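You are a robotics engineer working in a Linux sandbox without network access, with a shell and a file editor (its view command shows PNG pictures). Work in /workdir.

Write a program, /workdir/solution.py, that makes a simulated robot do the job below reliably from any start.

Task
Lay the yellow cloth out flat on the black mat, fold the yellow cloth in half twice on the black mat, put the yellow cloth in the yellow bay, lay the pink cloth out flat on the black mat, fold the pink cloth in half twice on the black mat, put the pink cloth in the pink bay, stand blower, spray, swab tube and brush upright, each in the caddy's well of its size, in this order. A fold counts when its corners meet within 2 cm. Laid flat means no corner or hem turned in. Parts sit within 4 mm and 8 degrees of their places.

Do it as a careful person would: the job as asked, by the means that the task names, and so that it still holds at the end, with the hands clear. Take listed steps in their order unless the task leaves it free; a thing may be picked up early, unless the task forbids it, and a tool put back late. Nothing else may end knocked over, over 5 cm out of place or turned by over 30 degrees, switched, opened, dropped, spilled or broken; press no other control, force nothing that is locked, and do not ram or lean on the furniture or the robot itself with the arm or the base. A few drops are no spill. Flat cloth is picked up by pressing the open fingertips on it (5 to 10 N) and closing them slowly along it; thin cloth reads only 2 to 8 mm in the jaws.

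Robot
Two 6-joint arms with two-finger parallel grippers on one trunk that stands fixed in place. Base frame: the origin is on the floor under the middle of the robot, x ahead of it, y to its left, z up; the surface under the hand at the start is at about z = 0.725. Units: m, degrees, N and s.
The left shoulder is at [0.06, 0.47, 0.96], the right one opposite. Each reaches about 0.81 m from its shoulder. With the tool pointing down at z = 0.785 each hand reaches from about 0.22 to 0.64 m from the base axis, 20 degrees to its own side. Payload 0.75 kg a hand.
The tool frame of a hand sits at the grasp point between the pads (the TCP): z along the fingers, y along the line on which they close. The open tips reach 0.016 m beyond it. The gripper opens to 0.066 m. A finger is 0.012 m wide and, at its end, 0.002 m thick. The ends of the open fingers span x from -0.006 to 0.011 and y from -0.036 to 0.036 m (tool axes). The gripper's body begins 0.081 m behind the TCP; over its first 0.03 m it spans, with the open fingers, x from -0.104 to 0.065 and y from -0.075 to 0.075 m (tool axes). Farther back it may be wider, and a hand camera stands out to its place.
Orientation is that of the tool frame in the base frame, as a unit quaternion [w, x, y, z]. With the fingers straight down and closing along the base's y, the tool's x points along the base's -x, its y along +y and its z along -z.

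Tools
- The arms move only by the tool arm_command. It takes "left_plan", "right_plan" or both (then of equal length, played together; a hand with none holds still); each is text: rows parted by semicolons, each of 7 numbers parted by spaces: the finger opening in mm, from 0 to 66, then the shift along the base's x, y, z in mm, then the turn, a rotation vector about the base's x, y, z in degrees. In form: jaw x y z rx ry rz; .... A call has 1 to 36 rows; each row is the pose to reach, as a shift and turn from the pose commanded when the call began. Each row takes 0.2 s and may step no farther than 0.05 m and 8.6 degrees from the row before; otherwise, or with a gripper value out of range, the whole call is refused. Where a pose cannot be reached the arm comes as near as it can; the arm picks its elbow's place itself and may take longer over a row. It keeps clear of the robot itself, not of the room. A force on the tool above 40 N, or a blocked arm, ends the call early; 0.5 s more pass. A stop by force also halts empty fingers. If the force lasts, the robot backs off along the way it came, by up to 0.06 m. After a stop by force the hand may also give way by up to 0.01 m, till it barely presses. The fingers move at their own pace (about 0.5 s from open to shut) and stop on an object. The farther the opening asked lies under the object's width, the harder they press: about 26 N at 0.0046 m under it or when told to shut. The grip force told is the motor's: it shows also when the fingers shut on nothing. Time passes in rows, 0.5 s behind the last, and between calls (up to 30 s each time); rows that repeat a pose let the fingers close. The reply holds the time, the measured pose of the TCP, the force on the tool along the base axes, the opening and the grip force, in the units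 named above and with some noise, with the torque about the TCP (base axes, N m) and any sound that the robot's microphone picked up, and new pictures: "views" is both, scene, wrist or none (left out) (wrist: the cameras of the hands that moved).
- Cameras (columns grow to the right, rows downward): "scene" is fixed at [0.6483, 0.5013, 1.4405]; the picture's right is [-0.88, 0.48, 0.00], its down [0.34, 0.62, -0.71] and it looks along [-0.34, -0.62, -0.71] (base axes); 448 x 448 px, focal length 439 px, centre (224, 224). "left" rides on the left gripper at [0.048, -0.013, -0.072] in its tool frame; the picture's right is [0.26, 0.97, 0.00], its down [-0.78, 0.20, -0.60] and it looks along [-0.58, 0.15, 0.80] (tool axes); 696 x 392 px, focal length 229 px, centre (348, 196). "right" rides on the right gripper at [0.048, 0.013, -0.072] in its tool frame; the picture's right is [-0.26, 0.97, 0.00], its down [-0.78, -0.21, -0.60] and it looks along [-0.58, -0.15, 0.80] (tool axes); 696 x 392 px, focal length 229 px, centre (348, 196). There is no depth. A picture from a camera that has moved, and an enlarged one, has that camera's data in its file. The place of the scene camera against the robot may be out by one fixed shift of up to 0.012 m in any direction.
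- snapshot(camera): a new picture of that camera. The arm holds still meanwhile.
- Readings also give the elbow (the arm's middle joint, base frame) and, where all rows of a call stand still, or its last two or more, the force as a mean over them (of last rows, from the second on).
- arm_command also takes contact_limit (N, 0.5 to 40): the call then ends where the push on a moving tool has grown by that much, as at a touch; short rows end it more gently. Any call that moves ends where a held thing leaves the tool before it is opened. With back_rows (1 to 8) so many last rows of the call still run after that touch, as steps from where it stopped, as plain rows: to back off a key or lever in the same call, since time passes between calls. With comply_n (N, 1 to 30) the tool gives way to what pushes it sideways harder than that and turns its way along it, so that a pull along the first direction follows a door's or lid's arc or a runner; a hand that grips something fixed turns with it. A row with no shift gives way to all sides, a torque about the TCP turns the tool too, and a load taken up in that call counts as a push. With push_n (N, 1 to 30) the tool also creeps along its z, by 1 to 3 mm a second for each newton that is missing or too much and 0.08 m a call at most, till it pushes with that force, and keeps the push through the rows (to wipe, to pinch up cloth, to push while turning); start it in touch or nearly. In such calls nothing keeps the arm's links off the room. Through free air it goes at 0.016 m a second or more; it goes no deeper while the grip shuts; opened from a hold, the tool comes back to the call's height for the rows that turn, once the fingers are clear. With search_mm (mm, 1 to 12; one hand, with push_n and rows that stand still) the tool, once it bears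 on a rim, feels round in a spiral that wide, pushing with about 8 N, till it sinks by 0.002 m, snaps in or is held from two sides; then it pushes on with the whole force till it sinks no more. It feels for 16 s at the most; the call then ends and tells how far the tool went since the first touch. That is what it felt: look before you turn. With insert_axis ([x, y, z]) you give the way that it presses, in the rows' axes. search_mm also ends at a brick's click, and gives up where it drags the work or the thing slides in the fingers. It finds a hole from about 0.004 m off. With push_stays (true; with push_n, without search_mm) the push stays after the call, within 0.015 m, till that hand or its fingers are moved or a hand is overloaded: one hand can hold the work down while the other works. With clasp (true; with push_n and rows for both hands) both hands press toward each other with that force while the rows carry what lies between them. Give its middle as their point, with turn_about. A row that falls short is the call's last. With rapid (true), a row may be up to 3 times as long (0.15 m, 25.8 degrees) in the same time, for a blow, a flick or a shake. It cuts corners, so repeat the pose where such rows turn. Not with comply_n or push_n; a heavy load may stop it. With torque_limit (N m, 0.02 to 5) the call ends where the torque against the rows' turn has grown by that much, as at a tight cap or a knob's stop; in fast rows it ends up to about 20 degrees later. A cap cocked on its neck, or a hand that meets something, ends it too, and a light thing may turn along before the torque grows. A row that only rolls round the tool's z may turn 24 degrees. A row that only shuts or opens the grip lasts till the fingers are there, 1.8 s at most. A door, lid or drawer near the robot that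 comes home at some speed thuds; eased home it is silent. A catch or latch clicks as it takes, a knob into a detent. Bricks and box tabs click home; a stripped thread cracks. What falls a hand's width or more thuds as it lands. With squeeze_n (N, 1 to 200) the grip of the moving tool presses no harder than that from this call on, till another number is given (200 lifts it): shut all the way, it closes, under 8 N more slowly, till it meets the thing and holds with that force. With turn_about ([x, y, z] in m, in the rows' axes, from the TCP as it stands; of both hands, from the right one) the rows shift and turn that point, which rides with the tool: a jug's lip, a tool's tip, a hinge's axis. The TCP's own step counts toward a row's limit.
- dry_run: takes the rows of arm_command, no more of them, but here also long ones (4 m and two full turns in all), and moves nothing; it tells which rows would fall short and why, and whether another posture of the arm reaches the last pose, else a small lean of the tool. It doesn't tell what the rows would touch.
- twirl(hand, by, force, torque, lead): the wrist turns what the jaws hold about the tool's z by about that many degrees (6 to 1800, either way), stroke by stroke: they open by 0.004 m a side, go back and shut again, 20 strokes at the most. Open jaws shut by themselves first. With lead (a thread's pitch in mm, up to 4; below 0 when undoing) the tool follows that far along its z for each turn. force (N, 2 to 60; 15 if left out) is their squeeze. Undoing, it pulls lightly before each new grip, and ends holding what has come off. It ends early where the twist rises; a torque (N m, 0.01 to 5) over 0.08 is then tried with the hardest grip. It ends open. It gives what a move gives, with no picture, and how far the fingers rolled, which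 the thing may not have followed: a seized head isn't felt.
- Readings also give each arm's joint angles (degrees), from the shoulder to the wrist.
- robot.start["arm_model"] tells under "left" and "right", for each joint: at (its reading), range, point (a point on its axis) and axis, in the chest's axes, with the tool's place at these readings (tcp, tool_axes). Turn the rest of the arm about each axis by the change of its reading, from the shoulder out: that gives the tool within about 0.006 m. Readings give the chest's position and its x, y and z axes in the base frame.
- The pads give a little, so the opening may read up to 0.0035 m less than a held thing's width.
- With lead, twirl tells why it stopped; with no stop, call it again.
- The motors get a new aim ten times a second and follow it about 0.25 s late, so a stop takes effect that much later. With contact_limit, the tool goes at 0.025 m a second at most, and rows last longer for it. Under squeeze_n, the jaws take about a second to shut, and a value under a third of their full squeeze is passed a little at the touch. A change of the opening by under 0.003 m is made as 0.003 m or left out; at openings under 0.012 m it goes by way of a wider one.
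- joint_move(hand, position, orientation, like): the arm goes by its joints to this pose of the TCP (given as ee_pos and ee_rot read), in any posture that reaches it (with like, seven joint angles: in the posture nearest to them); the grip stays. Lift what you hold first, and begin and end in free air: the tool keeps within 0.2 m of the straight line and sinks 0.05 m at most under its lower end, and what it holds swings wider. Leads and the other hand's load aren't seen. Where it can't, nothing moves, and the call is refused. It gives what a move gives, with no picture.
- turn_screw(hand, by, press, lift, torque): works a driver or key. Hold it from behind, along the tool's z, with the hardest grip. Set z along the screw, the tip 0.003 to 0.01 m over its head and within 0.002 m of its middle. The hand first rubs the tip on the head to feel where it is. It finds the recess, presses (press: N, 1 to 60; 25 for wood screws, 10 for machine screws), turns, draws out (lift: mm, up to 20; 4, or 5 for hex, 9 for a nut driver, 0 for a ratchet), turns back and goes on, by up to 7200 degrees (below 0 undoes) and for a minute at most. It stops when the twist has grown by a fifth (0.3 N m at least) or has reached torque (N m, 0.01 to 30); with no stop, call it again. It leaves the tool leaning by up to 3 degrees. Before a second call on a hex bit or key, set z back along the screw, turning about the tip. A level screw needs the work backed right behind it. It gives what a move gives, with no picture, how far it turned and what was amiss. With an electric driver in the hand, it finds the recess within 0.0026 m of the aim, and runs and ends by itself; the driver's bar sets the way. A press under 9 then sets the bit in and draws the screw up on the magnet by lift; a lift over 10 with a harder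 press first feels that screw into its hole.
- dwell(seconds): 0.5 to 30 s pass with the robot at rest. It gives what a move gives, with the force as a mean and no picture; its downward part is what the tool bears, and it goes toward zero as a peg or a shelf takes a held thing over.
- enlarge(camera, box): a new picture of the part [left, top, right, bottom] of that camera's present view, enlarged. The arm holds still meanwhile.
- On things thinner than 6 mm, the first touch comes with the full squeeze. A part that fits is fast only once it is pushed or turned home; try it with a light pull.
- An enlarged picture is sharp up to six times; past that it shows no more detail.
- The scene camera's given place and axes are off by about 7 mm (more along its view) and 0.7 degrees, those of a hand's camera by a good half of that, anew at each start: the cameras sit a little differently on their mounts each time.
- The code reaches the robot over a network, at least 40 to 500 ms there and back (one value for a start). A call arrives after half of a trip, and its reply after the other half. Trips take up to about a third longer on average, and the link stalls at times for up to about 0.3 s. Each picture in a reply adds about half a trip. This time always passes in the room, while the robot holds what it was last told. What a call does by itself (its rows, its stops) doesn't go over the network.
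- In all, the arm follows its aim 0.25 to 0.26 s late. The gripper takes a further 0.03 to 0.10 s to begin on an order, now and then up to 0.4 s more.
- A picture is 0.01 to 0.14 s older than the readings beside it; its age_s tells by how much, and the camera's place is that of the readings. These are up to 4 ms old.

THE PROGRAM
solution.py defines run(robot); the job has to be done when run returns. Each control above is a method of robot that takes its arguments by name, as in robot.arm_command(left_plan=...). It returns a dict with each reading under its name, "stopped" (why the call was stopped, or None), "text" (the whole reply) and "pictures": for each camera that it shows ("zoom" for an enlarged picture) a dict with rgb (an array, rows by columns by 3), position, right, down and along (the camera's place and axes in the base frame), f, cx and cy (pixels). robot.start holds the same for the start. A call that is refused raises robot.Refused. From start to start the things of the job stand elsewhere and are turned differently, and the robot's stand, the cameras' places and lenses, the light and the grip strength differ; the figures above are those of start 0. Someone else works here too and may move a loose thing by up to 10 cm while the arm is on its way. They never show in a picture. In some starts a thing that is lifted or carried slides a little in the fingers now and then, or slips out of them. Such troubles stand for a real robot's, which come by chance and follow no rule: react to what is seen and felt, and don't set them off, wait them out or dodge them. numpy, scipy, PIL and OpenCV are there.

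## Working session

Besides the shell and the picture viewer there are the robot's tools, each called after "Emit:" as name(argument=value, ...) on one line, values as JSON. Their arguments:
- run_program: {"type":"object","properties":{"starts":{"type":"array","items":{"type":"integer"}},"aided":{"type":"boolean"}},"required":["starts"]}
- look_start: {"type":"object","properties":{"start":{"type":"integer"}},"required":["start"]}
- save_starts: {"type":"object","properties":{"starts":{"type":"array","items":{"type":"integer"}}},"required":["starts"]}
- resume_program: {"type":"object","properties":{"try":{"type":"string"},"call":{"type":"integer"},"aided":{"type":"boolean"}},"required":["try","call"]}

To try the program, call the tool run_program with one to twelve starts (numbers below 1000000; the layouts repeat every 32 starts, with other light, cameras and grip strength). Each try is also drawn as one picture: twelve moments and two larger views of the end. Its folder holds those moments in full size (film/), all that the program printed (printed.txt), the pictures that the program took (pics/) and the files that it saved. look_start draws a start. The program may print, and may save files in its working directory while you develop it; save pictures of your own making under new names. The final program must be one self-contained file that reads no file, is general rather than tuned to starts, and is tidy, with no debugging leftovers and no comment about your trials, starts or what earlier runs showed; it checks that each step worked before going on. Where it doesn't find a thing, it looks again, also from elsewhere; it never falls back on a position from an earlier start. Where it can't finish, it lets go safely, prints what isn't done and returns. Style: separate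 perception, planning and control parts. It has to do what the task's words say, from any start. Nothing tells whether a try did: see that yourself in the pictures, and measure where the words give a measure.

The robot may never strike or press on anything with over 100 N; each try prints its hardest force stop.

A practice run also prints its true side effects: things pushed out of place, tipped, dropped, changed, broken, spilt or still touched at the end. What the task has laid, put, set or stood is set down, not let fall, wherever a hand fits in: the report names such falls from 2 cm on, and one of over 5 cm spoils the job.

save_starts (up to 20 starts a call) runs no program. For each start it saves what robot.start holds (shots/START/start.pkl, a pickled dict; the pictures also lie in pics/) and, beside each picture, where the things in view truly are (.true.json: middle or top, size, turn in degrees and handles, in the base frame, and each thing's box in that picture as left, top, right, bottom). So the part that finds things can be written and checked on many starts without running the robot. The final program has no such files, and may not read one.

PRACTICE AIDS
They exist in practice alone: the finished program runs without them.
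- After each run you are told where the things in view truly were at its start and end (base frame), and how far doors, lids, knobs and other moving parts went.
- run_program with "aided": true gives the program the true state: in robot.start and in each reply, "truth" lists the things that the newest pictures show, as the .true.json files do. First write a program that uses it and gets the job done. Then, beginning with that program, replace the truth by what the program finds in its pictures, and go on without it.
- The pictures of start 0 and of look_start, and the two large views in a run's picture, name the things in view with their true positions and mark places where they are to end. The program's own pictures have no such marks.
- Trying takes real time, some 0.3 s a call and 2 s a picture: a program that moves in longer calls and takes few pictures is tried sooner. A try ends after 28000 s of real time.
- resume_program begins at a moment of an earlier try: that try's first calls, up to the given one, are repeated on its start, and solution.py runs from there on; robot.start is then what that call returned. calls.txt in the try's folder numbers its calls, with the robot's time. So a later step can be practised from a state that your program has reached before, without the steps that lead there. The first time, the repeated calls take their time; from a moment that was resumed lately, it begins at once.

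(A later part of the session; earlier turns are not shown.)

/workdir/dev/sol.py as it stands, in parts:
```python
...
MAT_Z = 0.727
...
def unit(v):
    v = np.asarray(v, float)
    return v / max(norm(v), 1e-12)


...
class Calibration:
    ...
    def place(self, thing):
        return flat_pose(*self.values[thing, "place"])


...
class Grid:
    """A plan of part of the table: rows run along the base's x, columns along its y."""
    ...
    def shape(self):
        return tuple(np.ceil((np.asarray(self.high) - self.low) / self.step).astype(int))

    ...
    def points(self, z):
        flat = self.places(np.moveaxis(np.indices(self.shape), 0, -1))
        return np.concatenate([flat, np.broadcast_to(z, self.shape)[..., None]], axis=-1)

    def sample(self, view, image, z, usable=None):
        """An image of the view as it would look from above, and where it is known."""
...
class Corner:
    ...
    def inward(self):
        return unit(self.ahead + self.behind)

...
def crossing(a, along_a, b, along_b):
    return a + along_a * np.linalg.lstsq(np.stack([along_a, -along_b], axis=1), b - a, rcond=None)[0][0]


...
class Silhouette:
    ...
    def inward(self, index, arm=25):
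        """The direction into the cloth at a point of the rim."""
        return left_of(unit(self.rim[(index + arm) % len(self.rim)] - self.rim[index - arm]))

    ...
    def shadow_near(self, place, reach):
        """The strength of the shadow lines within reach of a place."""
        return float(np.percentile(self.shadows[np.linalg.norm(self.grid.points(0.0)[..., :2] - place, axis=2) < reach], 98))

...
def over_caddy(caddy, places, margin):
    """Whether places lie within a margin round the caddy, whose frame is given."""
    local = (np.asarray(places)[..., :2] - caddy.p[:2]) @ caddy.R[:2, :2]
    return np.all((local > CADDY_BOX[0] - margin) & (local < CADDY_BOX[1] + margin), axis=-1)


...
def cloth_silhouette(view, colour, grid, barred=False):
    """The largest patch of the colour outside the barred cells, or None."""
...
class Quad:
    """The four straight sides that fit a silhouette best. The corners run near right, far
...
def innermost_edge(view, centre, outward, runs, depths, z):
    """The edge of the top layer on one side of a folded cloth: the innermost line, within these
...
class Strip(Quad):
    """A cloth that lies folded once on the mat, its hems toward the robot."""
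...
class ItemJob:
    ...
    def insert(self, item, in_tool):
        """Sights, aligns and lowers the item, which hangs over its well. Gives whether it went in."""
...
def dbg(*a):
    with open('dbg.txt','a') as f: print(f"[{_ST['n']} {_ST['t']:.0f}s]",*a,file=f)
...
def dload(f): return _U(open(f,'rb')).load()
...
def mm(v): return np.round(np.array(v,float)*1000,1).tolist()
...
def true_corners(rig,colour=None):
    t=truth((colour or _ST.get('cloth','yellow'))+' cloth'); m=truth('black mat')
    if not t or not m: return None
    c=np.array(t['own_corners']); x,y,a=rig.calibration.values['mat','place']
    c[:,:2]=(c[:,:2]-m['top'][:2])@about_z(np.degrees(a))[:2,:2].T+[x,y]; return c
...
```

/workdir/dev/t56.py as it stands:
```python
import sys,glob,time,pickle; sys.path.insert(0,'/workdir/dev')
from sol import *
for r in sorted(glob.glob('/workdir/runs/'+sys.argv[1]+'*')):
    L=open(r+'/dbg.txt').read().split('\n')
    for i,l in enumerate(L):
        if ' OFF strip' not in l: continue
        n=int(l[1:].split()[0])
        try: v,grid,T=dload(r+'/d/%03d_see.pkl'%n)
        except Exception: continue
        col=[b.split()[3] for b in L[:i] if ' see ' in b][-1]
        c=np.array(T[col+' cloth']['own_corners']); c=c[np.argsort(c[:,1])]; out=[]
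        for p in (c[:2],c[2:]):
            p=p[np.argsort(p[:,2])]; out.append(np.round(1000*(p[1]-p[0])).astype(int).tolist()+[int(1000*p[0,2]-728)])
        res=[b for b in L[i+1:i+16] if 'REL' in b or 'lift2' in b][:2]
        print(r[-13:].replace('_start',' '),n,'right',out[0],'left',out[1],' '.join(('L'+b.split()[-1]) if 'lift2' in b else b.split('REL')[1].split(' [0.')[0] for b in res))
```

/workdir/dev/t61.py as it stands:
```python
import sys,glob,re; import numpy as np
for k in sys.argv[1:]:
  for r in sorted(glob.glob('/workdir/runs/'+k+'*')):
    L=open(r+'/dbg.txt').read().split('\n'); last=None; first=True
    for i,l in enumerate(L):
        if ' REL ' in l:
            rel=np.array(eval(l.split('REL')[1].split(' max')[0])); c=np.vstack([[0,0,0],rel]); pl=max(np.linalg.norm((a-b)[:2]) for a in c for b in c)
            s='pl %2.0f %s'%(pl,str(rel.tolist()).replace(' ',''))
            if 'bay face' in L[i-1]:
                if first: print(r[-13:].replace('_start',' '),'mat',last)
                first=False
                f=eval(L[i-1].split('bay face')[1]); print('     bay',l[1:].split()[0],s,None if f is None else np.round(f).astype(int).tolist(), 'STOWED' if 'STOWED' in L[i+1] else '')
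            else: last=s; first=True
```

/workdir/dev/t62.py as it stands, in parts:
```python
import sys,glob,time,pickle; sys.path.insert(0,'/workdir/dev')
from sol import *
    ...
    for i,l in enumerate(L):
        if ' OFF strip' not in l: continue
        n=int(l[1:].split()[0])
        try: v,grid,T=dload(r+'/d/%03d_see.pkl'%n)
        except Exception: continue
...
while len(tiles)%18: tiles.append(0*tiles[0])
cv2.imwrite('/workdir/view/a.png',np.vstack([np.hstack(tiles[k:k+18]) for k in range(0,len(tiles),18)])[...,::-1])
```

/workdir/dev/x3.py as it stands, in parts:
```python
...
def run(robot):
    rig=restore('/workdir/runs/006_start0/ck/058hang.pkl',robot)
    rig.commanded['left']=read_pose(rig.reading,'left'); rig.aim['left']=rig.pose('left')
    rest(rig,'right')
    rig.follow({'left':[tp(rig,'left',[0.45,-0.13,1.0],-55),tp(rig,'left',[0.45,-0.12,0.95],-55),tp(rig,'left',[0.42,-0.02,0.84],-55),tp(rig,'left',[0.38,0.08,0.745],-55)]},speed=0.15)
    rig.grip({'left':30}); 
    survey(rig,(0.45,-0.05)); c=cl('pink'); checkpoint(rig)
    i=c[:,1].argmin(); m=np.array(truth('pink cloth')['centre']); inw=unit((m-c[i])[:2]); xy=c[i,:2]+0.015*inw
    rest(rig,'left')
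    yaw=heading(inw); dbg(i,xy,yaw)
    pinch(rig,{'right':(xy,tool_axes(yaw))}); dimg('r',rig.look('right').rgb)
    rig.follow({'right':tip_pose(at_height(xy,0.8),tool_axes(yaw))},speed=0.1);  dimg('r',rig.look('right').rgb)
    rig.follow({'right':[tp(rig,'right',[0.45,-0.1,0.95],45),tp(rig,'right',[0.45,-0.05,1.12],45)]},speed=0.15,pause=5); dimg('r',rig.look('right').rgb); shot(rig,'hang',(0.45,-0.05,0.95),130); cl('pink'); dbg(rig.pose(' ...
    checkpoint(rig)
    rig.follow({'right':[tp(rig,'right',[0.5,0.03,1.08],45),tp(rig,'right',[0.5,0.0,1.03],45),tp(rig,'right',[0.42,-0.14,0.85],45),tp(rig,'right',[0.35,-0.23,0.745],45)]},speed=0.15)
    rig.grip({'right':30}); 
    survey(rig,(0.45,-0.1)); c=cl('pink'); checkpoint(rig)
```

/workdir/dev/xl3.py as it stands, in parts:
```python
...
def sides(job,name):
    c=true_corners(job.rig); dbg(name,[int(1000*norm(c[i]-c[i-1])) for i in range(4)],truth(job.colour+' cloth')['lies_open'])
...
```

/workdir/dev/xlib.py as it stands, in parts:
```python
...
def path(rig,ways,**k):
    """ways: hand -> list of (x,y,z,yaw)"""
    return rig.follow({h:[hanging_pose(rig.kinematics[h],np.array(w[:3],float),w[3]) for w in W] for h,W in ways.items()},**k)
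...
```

```bash
cd /workdir; cp -r src dev/src_092; python3 dev/tr.py 092 | cut -c1-520; python3 dev/t56.py 092 | cut -c1-150; python3 dev/t61.py 092
```

```text
1600  44:y28>R(3.1,2.9) 64:y37>R(1.4,3.0) 87:y80>H(1.9,1.9) 113:y98i=7>FOLD1(2.7,2.1) 134:y51[[-3,-5,2],[-6,-4,13]]>L0.40>L0.00 REL161/162 184:y33[[4,-5,2],[-3,-6,1]] 186:y33[[4,-5,2],[-3,-6,1]]>R(4.3,2.6) 207:y37>R(2.5,2.0) 226:y28>R(2.7,2.9) 247:y44>R(2.5,2.0) 268:y61>H(8.7,2.0) UNFINISHED
1601  44:y28>R(6.1,3.0) 66:y42>R(3.4,3.6) 86:y34>R(7.3,1.8)!left 116:y39[[0,0,0],[-17,-22,10]]>D(3.4) 132:y25[[19,13,3],[0,0,0]]>R(3.0,4.2) 155:y26[[6,-17,1],[-21,25,3]]>R(3.0,6.1) 174:y25[[43,11,12],[-32,32,10]]>R(2.7,1.9) 193:y36>R(2.7,2.4) 215:y93>R(2.2,2.5)!left 238:y43>R(2.2,7.5) 263:y62>R(1.9,2.1) 281:y60>R(3.3,2.9) 302:y71>D(2.4) 316:y36>H(3.0,1.8) UNFINISHED
1602  44:y28>R(4.2,4.0) 66:y45>R(1.9,3.0) 85:y83>R(2.5,1.5) 105:y64>R(1.5,1.7) 127:y94>H(2.1,1.9) 152:y99i0/13 165:y99i=9>FOLD1(2.3,2.1) 190:y50[[0,0,0],[-4,8,7]]>L0.00 REL42/43 219:y27 REL43/43 REL45/45 REL45/46 250:p27>D(2.7) 268:p40>R(4.2,2.1) 290:p51>R(2.1,1.7) UNFINISHED
1603  44:y28>R(4.4,3.1) 65:y43>R(1.3,2.2) 85:y49>R(2.2,2.2) 108:y79>H(2.4,2.2) 130:y98i=7>FOLD1(2.2,2.2) 158:y50[[-1,7,1],[-6,-3,6]]>L0.00 REL13/25 191:y27 REL11/18 REL15/25 REL11/24 222:p27>D(2.2) 241:p52>R(1.8,1.3) 262:p63>H(2.6,2.0) UNFINISHED
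1604  44:y28>R(3.2,3.5) 67:y39>D(2.4) 79:y42>R(2.9,2.2) 101:y54>R(2.0,9.8) 120:y82>H(1.9,2.5) 145:y99i=6>FOLD1(2.8,2.8) 174:y51[[-2,0,1],[-3,5,12]]>L0.00 REL13/20 206:y27 REL11/18 REL18/20 REL13/20 235:p27>D(2.3) 252:p47>R(2.3,2.3) 275:p55>R(2.5,2.4) UNFINISHED
1605  44:y28>R(2.3,2.3) 69:y49>Rmiss 83:y50>R(2.3,3.4) 101:y35>R(1.8,2.9) 125:y64>R(2.1,2.1) 144:y80>H(2.6,2.6) 169:y95i0/11 181:y96i=6>FOLD1(2.6,2.1) 207:y51[[-3,2,6],[-2,7,4]]>L0.00 REL12/13 237:y27 REL16/17 246:y27 REL15/16 REL32/32 REL17/25(2.1) UNFINISHED
1606  44:y28>R(4.3,2.7) 64:y36>R(2.0,3.9) 84:y61>H(3.1,3.1) 105:y76i0/58 115:y75i1/53 127:y75i1/53,1/56,0/16 149:y74=58>H(2.0,3.9) 169:y76i1/50,1/48,1/50 192:y81i0/45,0/43,1/27 223:y88i0/73,0/25=73>R(2.3,2.0) 242:y79>H(2.3,2.3) 269:y84i0/38,1/26,1/24 297:y94i0/26 306:y95i=24>H(2.3,2.0) UNFINISHED
1607  44:y28>R(3.8,2.6) 68:y42>R(2.6,3.2) 89:y34>R(3.5,3.8) 108:y27>R(3.5,4.6) 127:y26>R(3.8,3.8) 145:y31>D(2.3) 158:y45>R(1.7,2.6) 177:y94>H(2.6,2.6) 200:y93i0/12,0/14 220:y94i=8>FOLD1(2.3,2.3) 240:y50[[-5,-1,9],[-1,-11,13]]!F>L1.00>L0.00 REL18/27 293:y27 REL16/23 304:y27 REL16/24 REL18/29 REL16/27 REL19/29 UNFINISHED
1608  44:y28>R(2.4,2.9) 67:y36>R(1.9,4.2) 88:y63>R(2.7,2.1) 106:y86>H(2.4,1.8) 133:y93i0/9,0/9 151:y94i=8>FOLD1(2.1,2.1) 175:y50[[0,0,0],[0,0,0]]>L0.67>L0.07 REL162/162 224:y33[[0,0,0],[-1,-4,10]] 226:y33[[0,0,0],[-1,-4,10]]>R(2.6,6.1) 246:y66>H(1.9,2.9) 271:y77i1/55,1/36 291:y77i1/44 301:y76i=60>Hmiss UNFINISHED
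1609  44:y28>R(4.2,3.4) 65:y41>R(2.0,3.6) 86:y38>R(2.7,2.5) 109:y47>R(2.0,3.4) 126:y62>H(2.5,2.7) 154:y92i=9>FOLD1(2.7,2.2) 183:y49[[-5,-5,3],[-7,0,9]]>L0.00 REL156/157 217:y32[[-5,-5,4],[3,-4,7]] 219:y32[[-5,-5,4],[3,-4,7]]>R(2.2,2.7) 242:y60>H(2.2,3.4) 269:y79>H(2.4,2.5) UNFINISHED
1610  44:y28>Rmiss 60:y33>R(3.7,3.4) 82:y46>R(1.9,1.5) 106:y91>H(2.5,2.5) 131:y99i=7>FOLD1(2.2,2.5) 153:y51[[-1,0,2],[-3,-4,1]]>L0.00 REL17/29 184:y27 REL17/24 192:y26 REL16/24 203:y26 REL15/25 205:y26 REL15/25>R(3.7,2.2) 225:y26[[4,-4,7],[2,-2,9]]>D(2.8) 238:y30[[17,-5,5],[7,12,18]]>H(2.2,2.5) UNFINISHED
1611  44:y28>R(4.0,5.0) 69:y42>R(1.7,2.6) 88:y96>H(2.3,2.3) 112:y98i0/12,0/9 129:y98i=9>FOLD1(2.6,2.6) 157:y52[[0,0,0],[1,-1,10]]>L0.33>L0.00 REL155/155 204:y33[[0,0,0],[11,-4,7]] 206:y33[[0,0,0],[11,-4,7]]>R(2.3,4.0) 229:y61>H(2.6,3.0)!left 258:y39>D(2.0) 277:y41>R(7.9,2.3)!left 298:y40>R(2.6,8.6) UNFINISHED
092 1600 134 right [-6, -4, 13, 0] left [-3, -5, 2, 0] L0.40 L0.00
092 1602 190 right [-4, 8, 7, 6] left [2, 2, 0, 0] L0.00  [[-2, -1, 4], [37, -19, 5], [5, -1, 13]] max 43
092 1603 158 right [-1, 7, 1, 0] left [-6, -3, 6, 0] L0.00  [[-5, -2, 3], [4, 0, 22], [8, -3, 23]] max 25
092 1604 174 right [-3, 5, 12, 0] left [-2, 0, 1, 3] L0.00  [[-2, 0, 1], [5, -2, 4], [11, -3, 16]] max 20
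092 1605 207 right [-2, 7, 4, 1] left [-3, 2, 6, 0] L0.00  [[-2, 4, 4], [5, 1, 7], [3, -7, 10]] max 13
092 1607 240 right [-5, -1, 9, 0] left [-1, -11, 13, 0] L1.00
092 1608 175 right [6, 3, 0, 5] left [9, 8, 0, 0] L0.67 L0.07
092 1609 183 right [-7, 0, 9, 0] left [-5, -5, 3, 0] L0.00  [[-5, -6, 4], [4, -5, 9], [-24, -155, 10]] max 157
092 1610 153 right [-1, 0, 2, 0] left [-3, -4, 1, 0] L0.00  [[-2, -3, 2], [3, -1, 12], [3, -17, 23]] max 29
092 1611 157 right [1, -1, 10, 0] left [3, 2, 0, 5] L0.33 L0.00
092 1602 mat pl 43 [[-2,-1,1],[35,-23,3],[0,2,6]]
     bay 235 pl 45 [[1,2,1],[38,-24,3],[-3,-9,7]] [128, 113, 128, 115] 
     bay 246 pl 46 [[1,4,1],[37,-22,4],[-2,2,5]] [130, 113, 129, 130] STOWED
092 1603 mat pl 11 [[-5,-2,3],[-1,4,13],[-1,-7,17]]
     bay 206 pl 15 [[-5,0,2],[-4,1,14],[-9,-12,20]] [134, 110, 124, 116] 
     bay 218 pl 12 [[-4,2,2],[-5,8,13],[-11,-2,21]] [133, 129, 125, 124] STOWED
092 1604 mat pl 12 [[-1,1,2],[5,-1,4],[9,-5,15]]
     bay 220 pl 18 [[0,2,2],[0,-16,2],[6,-13,14]] [125, 118, 124, 116] 
     bay 231 pl 13 [[-1,-9,0],[-2,-13,2],[3,-10,17]] [125, 113, 125, 127] STOWED
092 1605 mat pl 15 [[-1,5,3],[4,1,5],[-1,-10,8]]
     bay 260 pl 32 [[-5,-4,3],[-8,-31,5],[0,-8,5]] [113, 125, 133, 99] 
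     bay 272 pl 17 [[-2,1,4],[2,1,5],[-7,-14,20]] [114, 126, 131, 129] 
092 1607 mat pl 17 [[-5,4,2],[-2,-6,2],[0,-12,19]]
     bay 317 pl 18 [[-2,-5,5],[-2,-2,8],[3,-18,22]] [128, 115, 125, 112] 
     bay 328 pl 16 [[-8,10,2],[-2,-3,3],[-4,-6,24]] [127, 123, 127, 119] 
     bay 338 pl 20 [[10,-16,0],[8,-18,3],[2,-15,25]] [122, 136, 128, 126] STOWED
```

```bash
cd /workdir; python3 dev/t60.py 092; grep -h "STOP.*force" runs/092*/dbg.txt | cut -c1-200
```

```text
14
092 1603 191 pl 11 3d 18 L 131 132 132 134 F 115 130 125 129 gap -4 5 bl 5 db 1 3 N [[-5,-2],[-1,4],[-1,-7]]
092 1604 206 pl 12 3d 18 L 131 130 136 130 F 130 128 126 128 gap -7 2 bl 2 db 1 2 N [[-1,1],[5,-1],[9,-5]]
092 1605 246 pl 15 3d 16 L 131 129 132 132 F 126 119 125 128 gap -5 4 bl 2 db 1 1 N [[-1,5],[4,1],[-1,-10]]
092 1610 203 pl 16 3d 25 L 131 126 134 132 F 131 124 131 115 gap 0 17 bl 8 db 1 3 - [[-2,-3],[2,-1],[-7,-14]]
092 1605 237 pl 16 3d 17 L 131 129 133 133 F 126 123 125 114 gap -5 19 bl 2 db 1 2 - [[-2,5],[4,1],[-1,-11]]
092 1610 192 pl 16 3d 24 L 131 126 133 132 F 129 124 129 114 gap 0 18 bl 6 db 1 3 - [[-2,-3],[3,-2],[-4,-16]]
092 1607 293 pl 17 3d 23 L 130 132 133 133 F 128 128 126 112 gap 0 20 bl 0 db 1 2 - [[-5,3],[-2,-6],[0,-13]]
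092 1607 304 pl 17 3d 24 L 130 130 134 132 F 129 125 125 131 gap 0 1 bl 1 db 1 2 N [[-5,4],[-2,-6],[0,-12]]
092 1610 184 pl 17 3d 24 L 132 127 132 133 F 129 124 129 113 gap 0 20 bl 4 db 1 3 - [[-3,-3],[2,-2],[-3,-17]]
092 1602 219 pl 43 3d 43 L 132 131 129 127 F 125 128 125 124 gap -4 3 bl 5 db 1 2 N [[-2,-1],[35,-23],[0,2]]
[251 442s] STOP stopped in row 9 (right hand): the force on the tool passed its limit at 40 N (the readings are from after the stop); the commanded pose is now the measured one time: 441.5
```

```bash
cd /workdir; cat > dev/t63.py <<'EOF'
import sys,glob,time,pickle; sys.path.insert(0,'/workdir/dev')
from sol import *
tiles=[]
for key in sys.argv[1:]:
    run,st,n=key.split(':'); r=glob.glob(f'/workdir/runs/{run}*{st}')[0]
    v,grid,T=dload(r+'/d/%03d_see.pkl'%int(n))
    col='pink' if 'pink cloth' in T and abs(T['pink cloth']['centre'][1]+0.05)<0.15 else 'yellow'
    q=Quad(cloth_silhouette(v,col,grid,barred=over_caddy(v.calibration.place('caddy'),grid.points(0.0),0.003)))
    g=Grid(q.centre-0.08,q.centre+0.08,0.00055); im=g.sample(v,v.rgb.astype(np.float32),MAT_Z+0.004)[0]
    l=im.max(axis=2); med=np.median(l[100:190,100:190]); im=np.clip((l/med-0.6)/0.6*255,0,255).astype(np.uint8)
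    im=cv2.cvtColor(im,cv2.COLOR_GRAY2BGR); cv2.putText(im,key,(2,285),0,0.45,(0,255,255),1); tiles.append(cv2.resize(im,(290,290)))
while len(tiles)%6: tiles.append(0*tiles[0])
cv2.imwrite('/workdir/view/a.png',np.vstack([np.hstack(tiles[k:k+6]) for k in range(0,len(tiles),6)]))
EOF
python3 dev/t63.py 092:1602:219 091:1507:415 091:1500:366 092:1603:191 092:1604:206 092:1605:246 092:1610:203 092:1607:304 089:1411:193 089:1405:279 091:1503:246 091:1502:430 089:1409:234 089:1404:176 091:1509:408 091:1500:178 089:1407:205 089:1408:229
```

```text
(no output)
```

View /workdir/view/a.png

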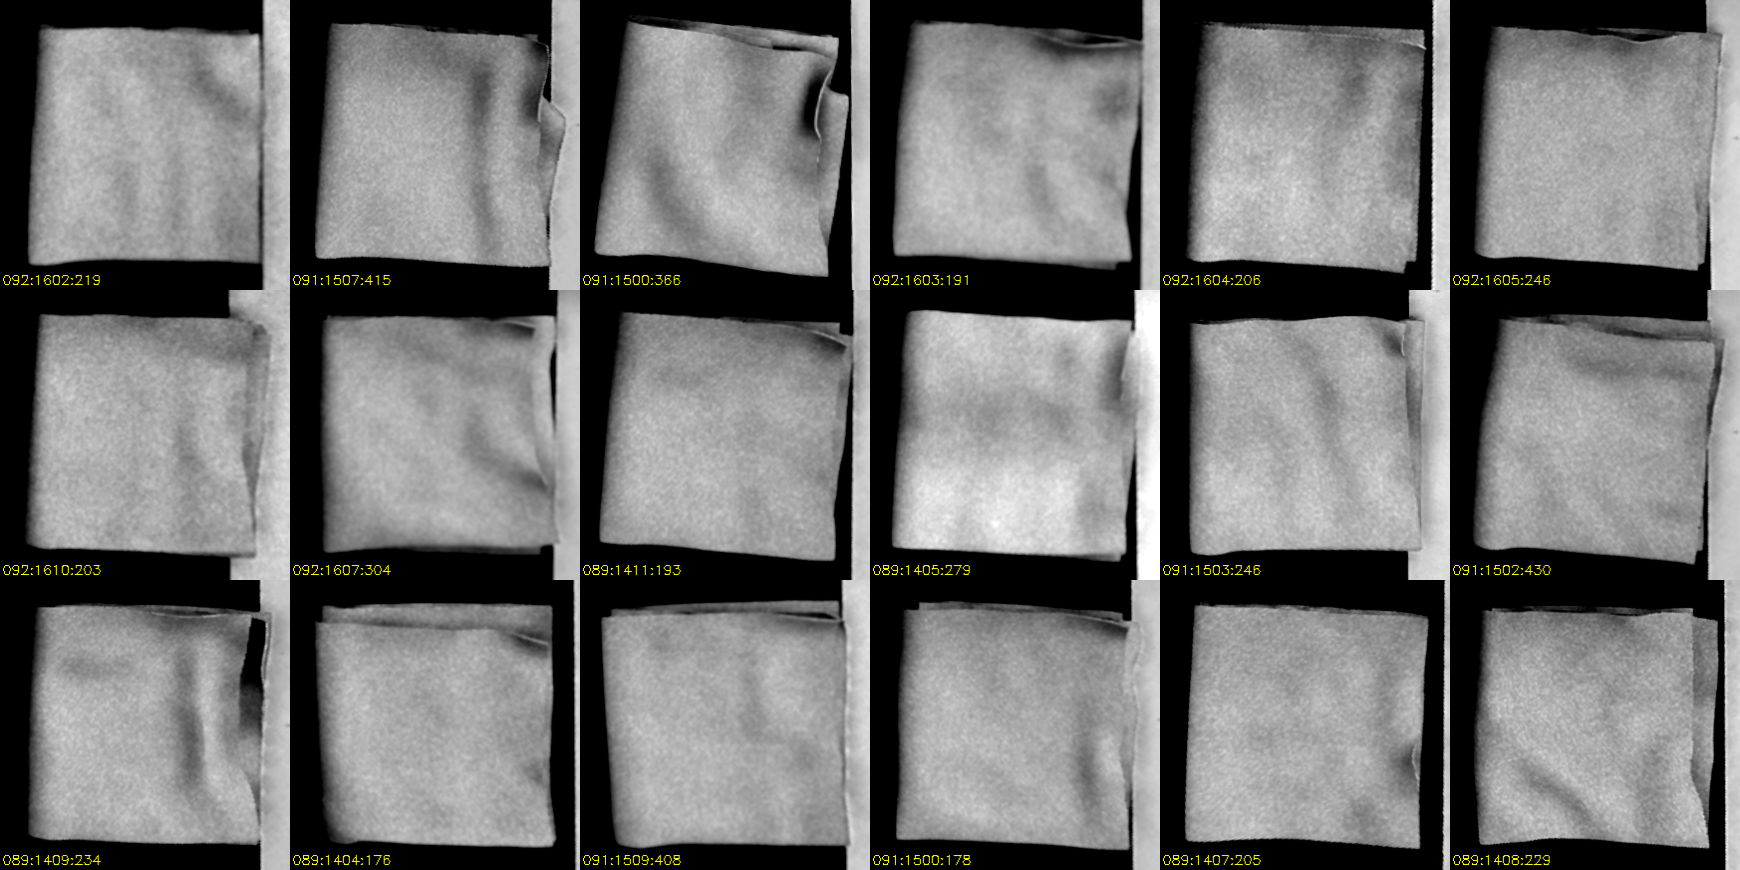

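```bash
cd /workdir; cat > dev/t64.py <<'EOF'
import sys,glob,time,pickle; sys.path.insert(0,'/workdir/dev')
from sol import *
tiles=[]
for r in [r for k in sys.argv[1:] for r in sorted(glob.glob('/workdir/runs/'+k+'*'))]:
    L=open(r+'/dbg.txt').read().split('\n'); prev=-99
    for i,l in enumerate(L):
        if ' OFF strip' not in l: continue
        n=int(l[1:].split()[0]); again=n-prev<40; prev=n
        if again: continue
        try: v,grid,T=dload(r+'/d/%03d_see.pkl'%n)
        except Exception: continue
        col=[b.split()[3] for b in L[:i] if ' see ' in b][-1]
        c=np.array(T[col+' cloth']['own_corners']); c=c[np.argsort(c[:,1])][:2]; c=c[np.argsort(c[:,2])]
        res=[b.split()[-1] for b in L[i+1:i+12] if 'lift2' in b][:1]
        if not res: continue
        rel=[b.split('max')[1].split()[0] for b in L[i+1:i+22] if 'REL' in b][:1]
        s=Strip(cloth_silhouette(v,col,grid)); a=s.inward(0); way=unit(s.sides[0]); p=s.corners[0]+0.018*way
        e=innermost_edge(v,p+0.045*a,-a,(-0.014,0.014),(0.0,0.055),MAT_Z+0.004)
        rec=None if e is None else round(1000*(crossing(*e,s.corners[0]+0.005*way,a)-s.corners[0])@a,1)
        sh=s.shape.shadow_near(s.corners[0]+0.018*way+0.018*a,0.02)
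        print(r[-13:].replace('_start',' '),n,np.round(1000*(c[1]-c[0])).astype(int),int(1000*c[0,2]-728),'wedge',rec,'shadow %.3f'%sh,'blunt',mm(s.blunts[0]),'left',res[0],rel)
        g=Grid(s.corners[0]-[0.012,0.012],s.corners[0]+[0.06,0.05],0.0004); im=g.sample(v,v.rgb.astype(np.float32),MAT_Z+0.002)[0].max(axis=2)
        im=cv2.cvtColor(np.clip((im/np.median(im[90:,90:])-0.55)/0.65*255,0,255).astype(np.uint8),cv2.COLOR_GRAY2BGR); im=cv2.resize(im,(155,180))
        for k,t in enumerate((r[-4:],str(rec),' '.join(rel))): cv2.putText(im,t,(100,135+18*k),0,0.45,(0,0,255),1)
        tiles.append(im)
while len(tiles)%11: tiles.append(0*tiles[0])
cv2.imwrite('/workdir/view/a.png',np.vstack([np.hstack(tiles[k:k+11]) for k in range(0,len(tiles),11)]))
EOF
python3 dev/t64.py 089 091 092
```

```text
089 1400 152 [-2  1  1] 0 wedge 1.5 shadow 0.019 blunt 4.6 left 0.00 ['17']
089 1401 249 [ 0 -1  2] 6 wedge 0.5 shadow 0.062 blunt 3.1 left 0.80 ['168']
089 1402 185 [-1  0  4] 0 wedge 1.5 shadow 0.027 blunt 2.9 left 0.60 ['161']
089 1403 138 [ 0 -1  8] 0 wedge 0.5 shadow 0.018 blunt 4.2 left 1.00 []
089 1404 141 [-18   3   0] 0 wedge 6.4 shadow 0.027 blunt 6.4 left 0.00 ['26']
089 1405 239 [ 4  5 15] 1 wedge 1.5 shadow 0.018 blunt 3.4 left 0.00 ['19']
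089 1406 128 [-4 -1  7] 0 wedge 2.0 shadow 0.045 blunt 5.5 left 0.33 ['153']
089 1407 173 [-4  4  1] 0 wedge 4.7 shadow 0.072 blunt 5.1 left 0.00 ['13']
089 1408 185 [-3 -1  2] 4 wedge 1.5 shadow 0.025 blunt 3.6 left 0.00 ['18']
089 1409 197 [-6 10  1] 3 wedge 11.2 shadow 0.108 blunt 8.9 left 0.00 ['31']
089 1411 151 [-1  3 10] 0 wedge 1.5 shadow 0.022 blunt 2.2 left 0.00 ['27']
091 1500 142 [-9  5 16] 0 wedge 0.5 shadow 0.023 blunt 6.9 left 0.00 ['27']
091 1500 336 [-1  9 12] 5 wedge 5.0 shadow 0.054 blunt 6.1 left 0.00 ['43']
091 1501 319 [-3  4  6] 4 wedge 4.5 shadow 0.069 blunt 5.2 left 0.00 ['13']
091 1502 386 [-3 -3  3] 0 wedge 1.0 shadow 0.018 blunt 3.9 left 0.00 ['19']
091 1503 205 [ 1 -1  3] 4 wedge 1.5 shadow 0.051 blunt 3.0 left 0.00 ['25']
091 1504 146 [-3 -3  6] 0 wedge -0.0 shadow 0.022 blunt 4.8 left 0.00 ['50']
091 1504 392 [ 0 -2  7] 6 wedge 2.0 shadow 0.024 blunt 5.3 left 0.27 []
091 1505 244 [ 0 -3  1] 0 wedge 1.0 shadow 0.028 blunt 5.9 left 0.00 ['23']
091 1505 409 [-12   8  12] 0 wedge 6.8 shadow 0.061 blunt 9.8 left 0.00 ['43']
091 1507 189 [-1  5 12] 0 wedge 4.5 shadow 0.086 blunt 4.2 left 0.00 ['31']
091 1507 382 [ 0  9 15] 0 wedge 7.1 shadow 0.100 blunt 3.4 left 0.00 ['52']
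091 1508 200 [-3  1  6] 0 wedge 1.5 shadow 0.020 blunt 5.7 left 0.00 ['22']
091 1509 175 [-8  6  0] 0 wedge 4.5 shadow 0.053 blunt 7.5 left 0.00 ['35']
091 1509 379 [-5  8  0] 0 wedge 6.0 shadow 0.189 blunt 9.3 left 0.00 ['24']
091 1510 139 [13 -4  7] 0 wedge 5.9 shadow 0.034 blunt 7.7 left 0.27 ['156']
091 1510 318 [-2 -1  6] 0 wedge 2.0 shadow 0.027 blunt 3.4 left 0.20 []
091 1511 139 [-2 -1  3] 0 wedge 1.0 shadow 0.036 blunt 1.6 left 0.07 ['33']
091 1511 253 [  2 -11   3] 2 wedge 12.7 shadow 0.057 blunt 4.0 left 0.00 ['25']
091 1511 403 [-1  4  6] 0 wedge 8.3 shadow 0.082 blunt 4.8 left 0.07 ['20']
092 1600 134 [-6 -4 13] 0 wedge -0.2 shadow 0.043 blunt 4.6 left 0.40 ['162']
092 1602 190 [-4  8  7] 6 wedge 5.6 shadow 0.103 blunt 7.5 left 0.00 ['43']
092 1603 158 [-1  7  1] 0 wedge 1.0 shadow 0.069 blunt 4.9 left 0.00 ['25']
092 1604 174 [-3  5 12] 0 wedge 4.2 shadow 0.035 blunt 6.1 left 0.00 ['20']
092 1605 207 [-2  7  4] 1 wedge 6.3 shadow 0.071 blunt 5.0 left 0.00 ['13']
092 1608 175 [6 3 0] 5 wedge 1.0 shadow 0.029 blunt 2.6 left 0.67 ['162']
092 1609 183 [-7  0  9] 0 wedge 1.0 shadow 0.027 blunt 4.2 left 0.00 ['157']
092 1610 153 [-1  0  2] 0 wedge 2.0 shadow 0.026 blunt 4.5 left 0.00 ['29']
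092 1611 157 [ 1 -1 10] 0 wedge 2.0 shadow 0.212 blunt 4.1 left 0.33 ['155']
```

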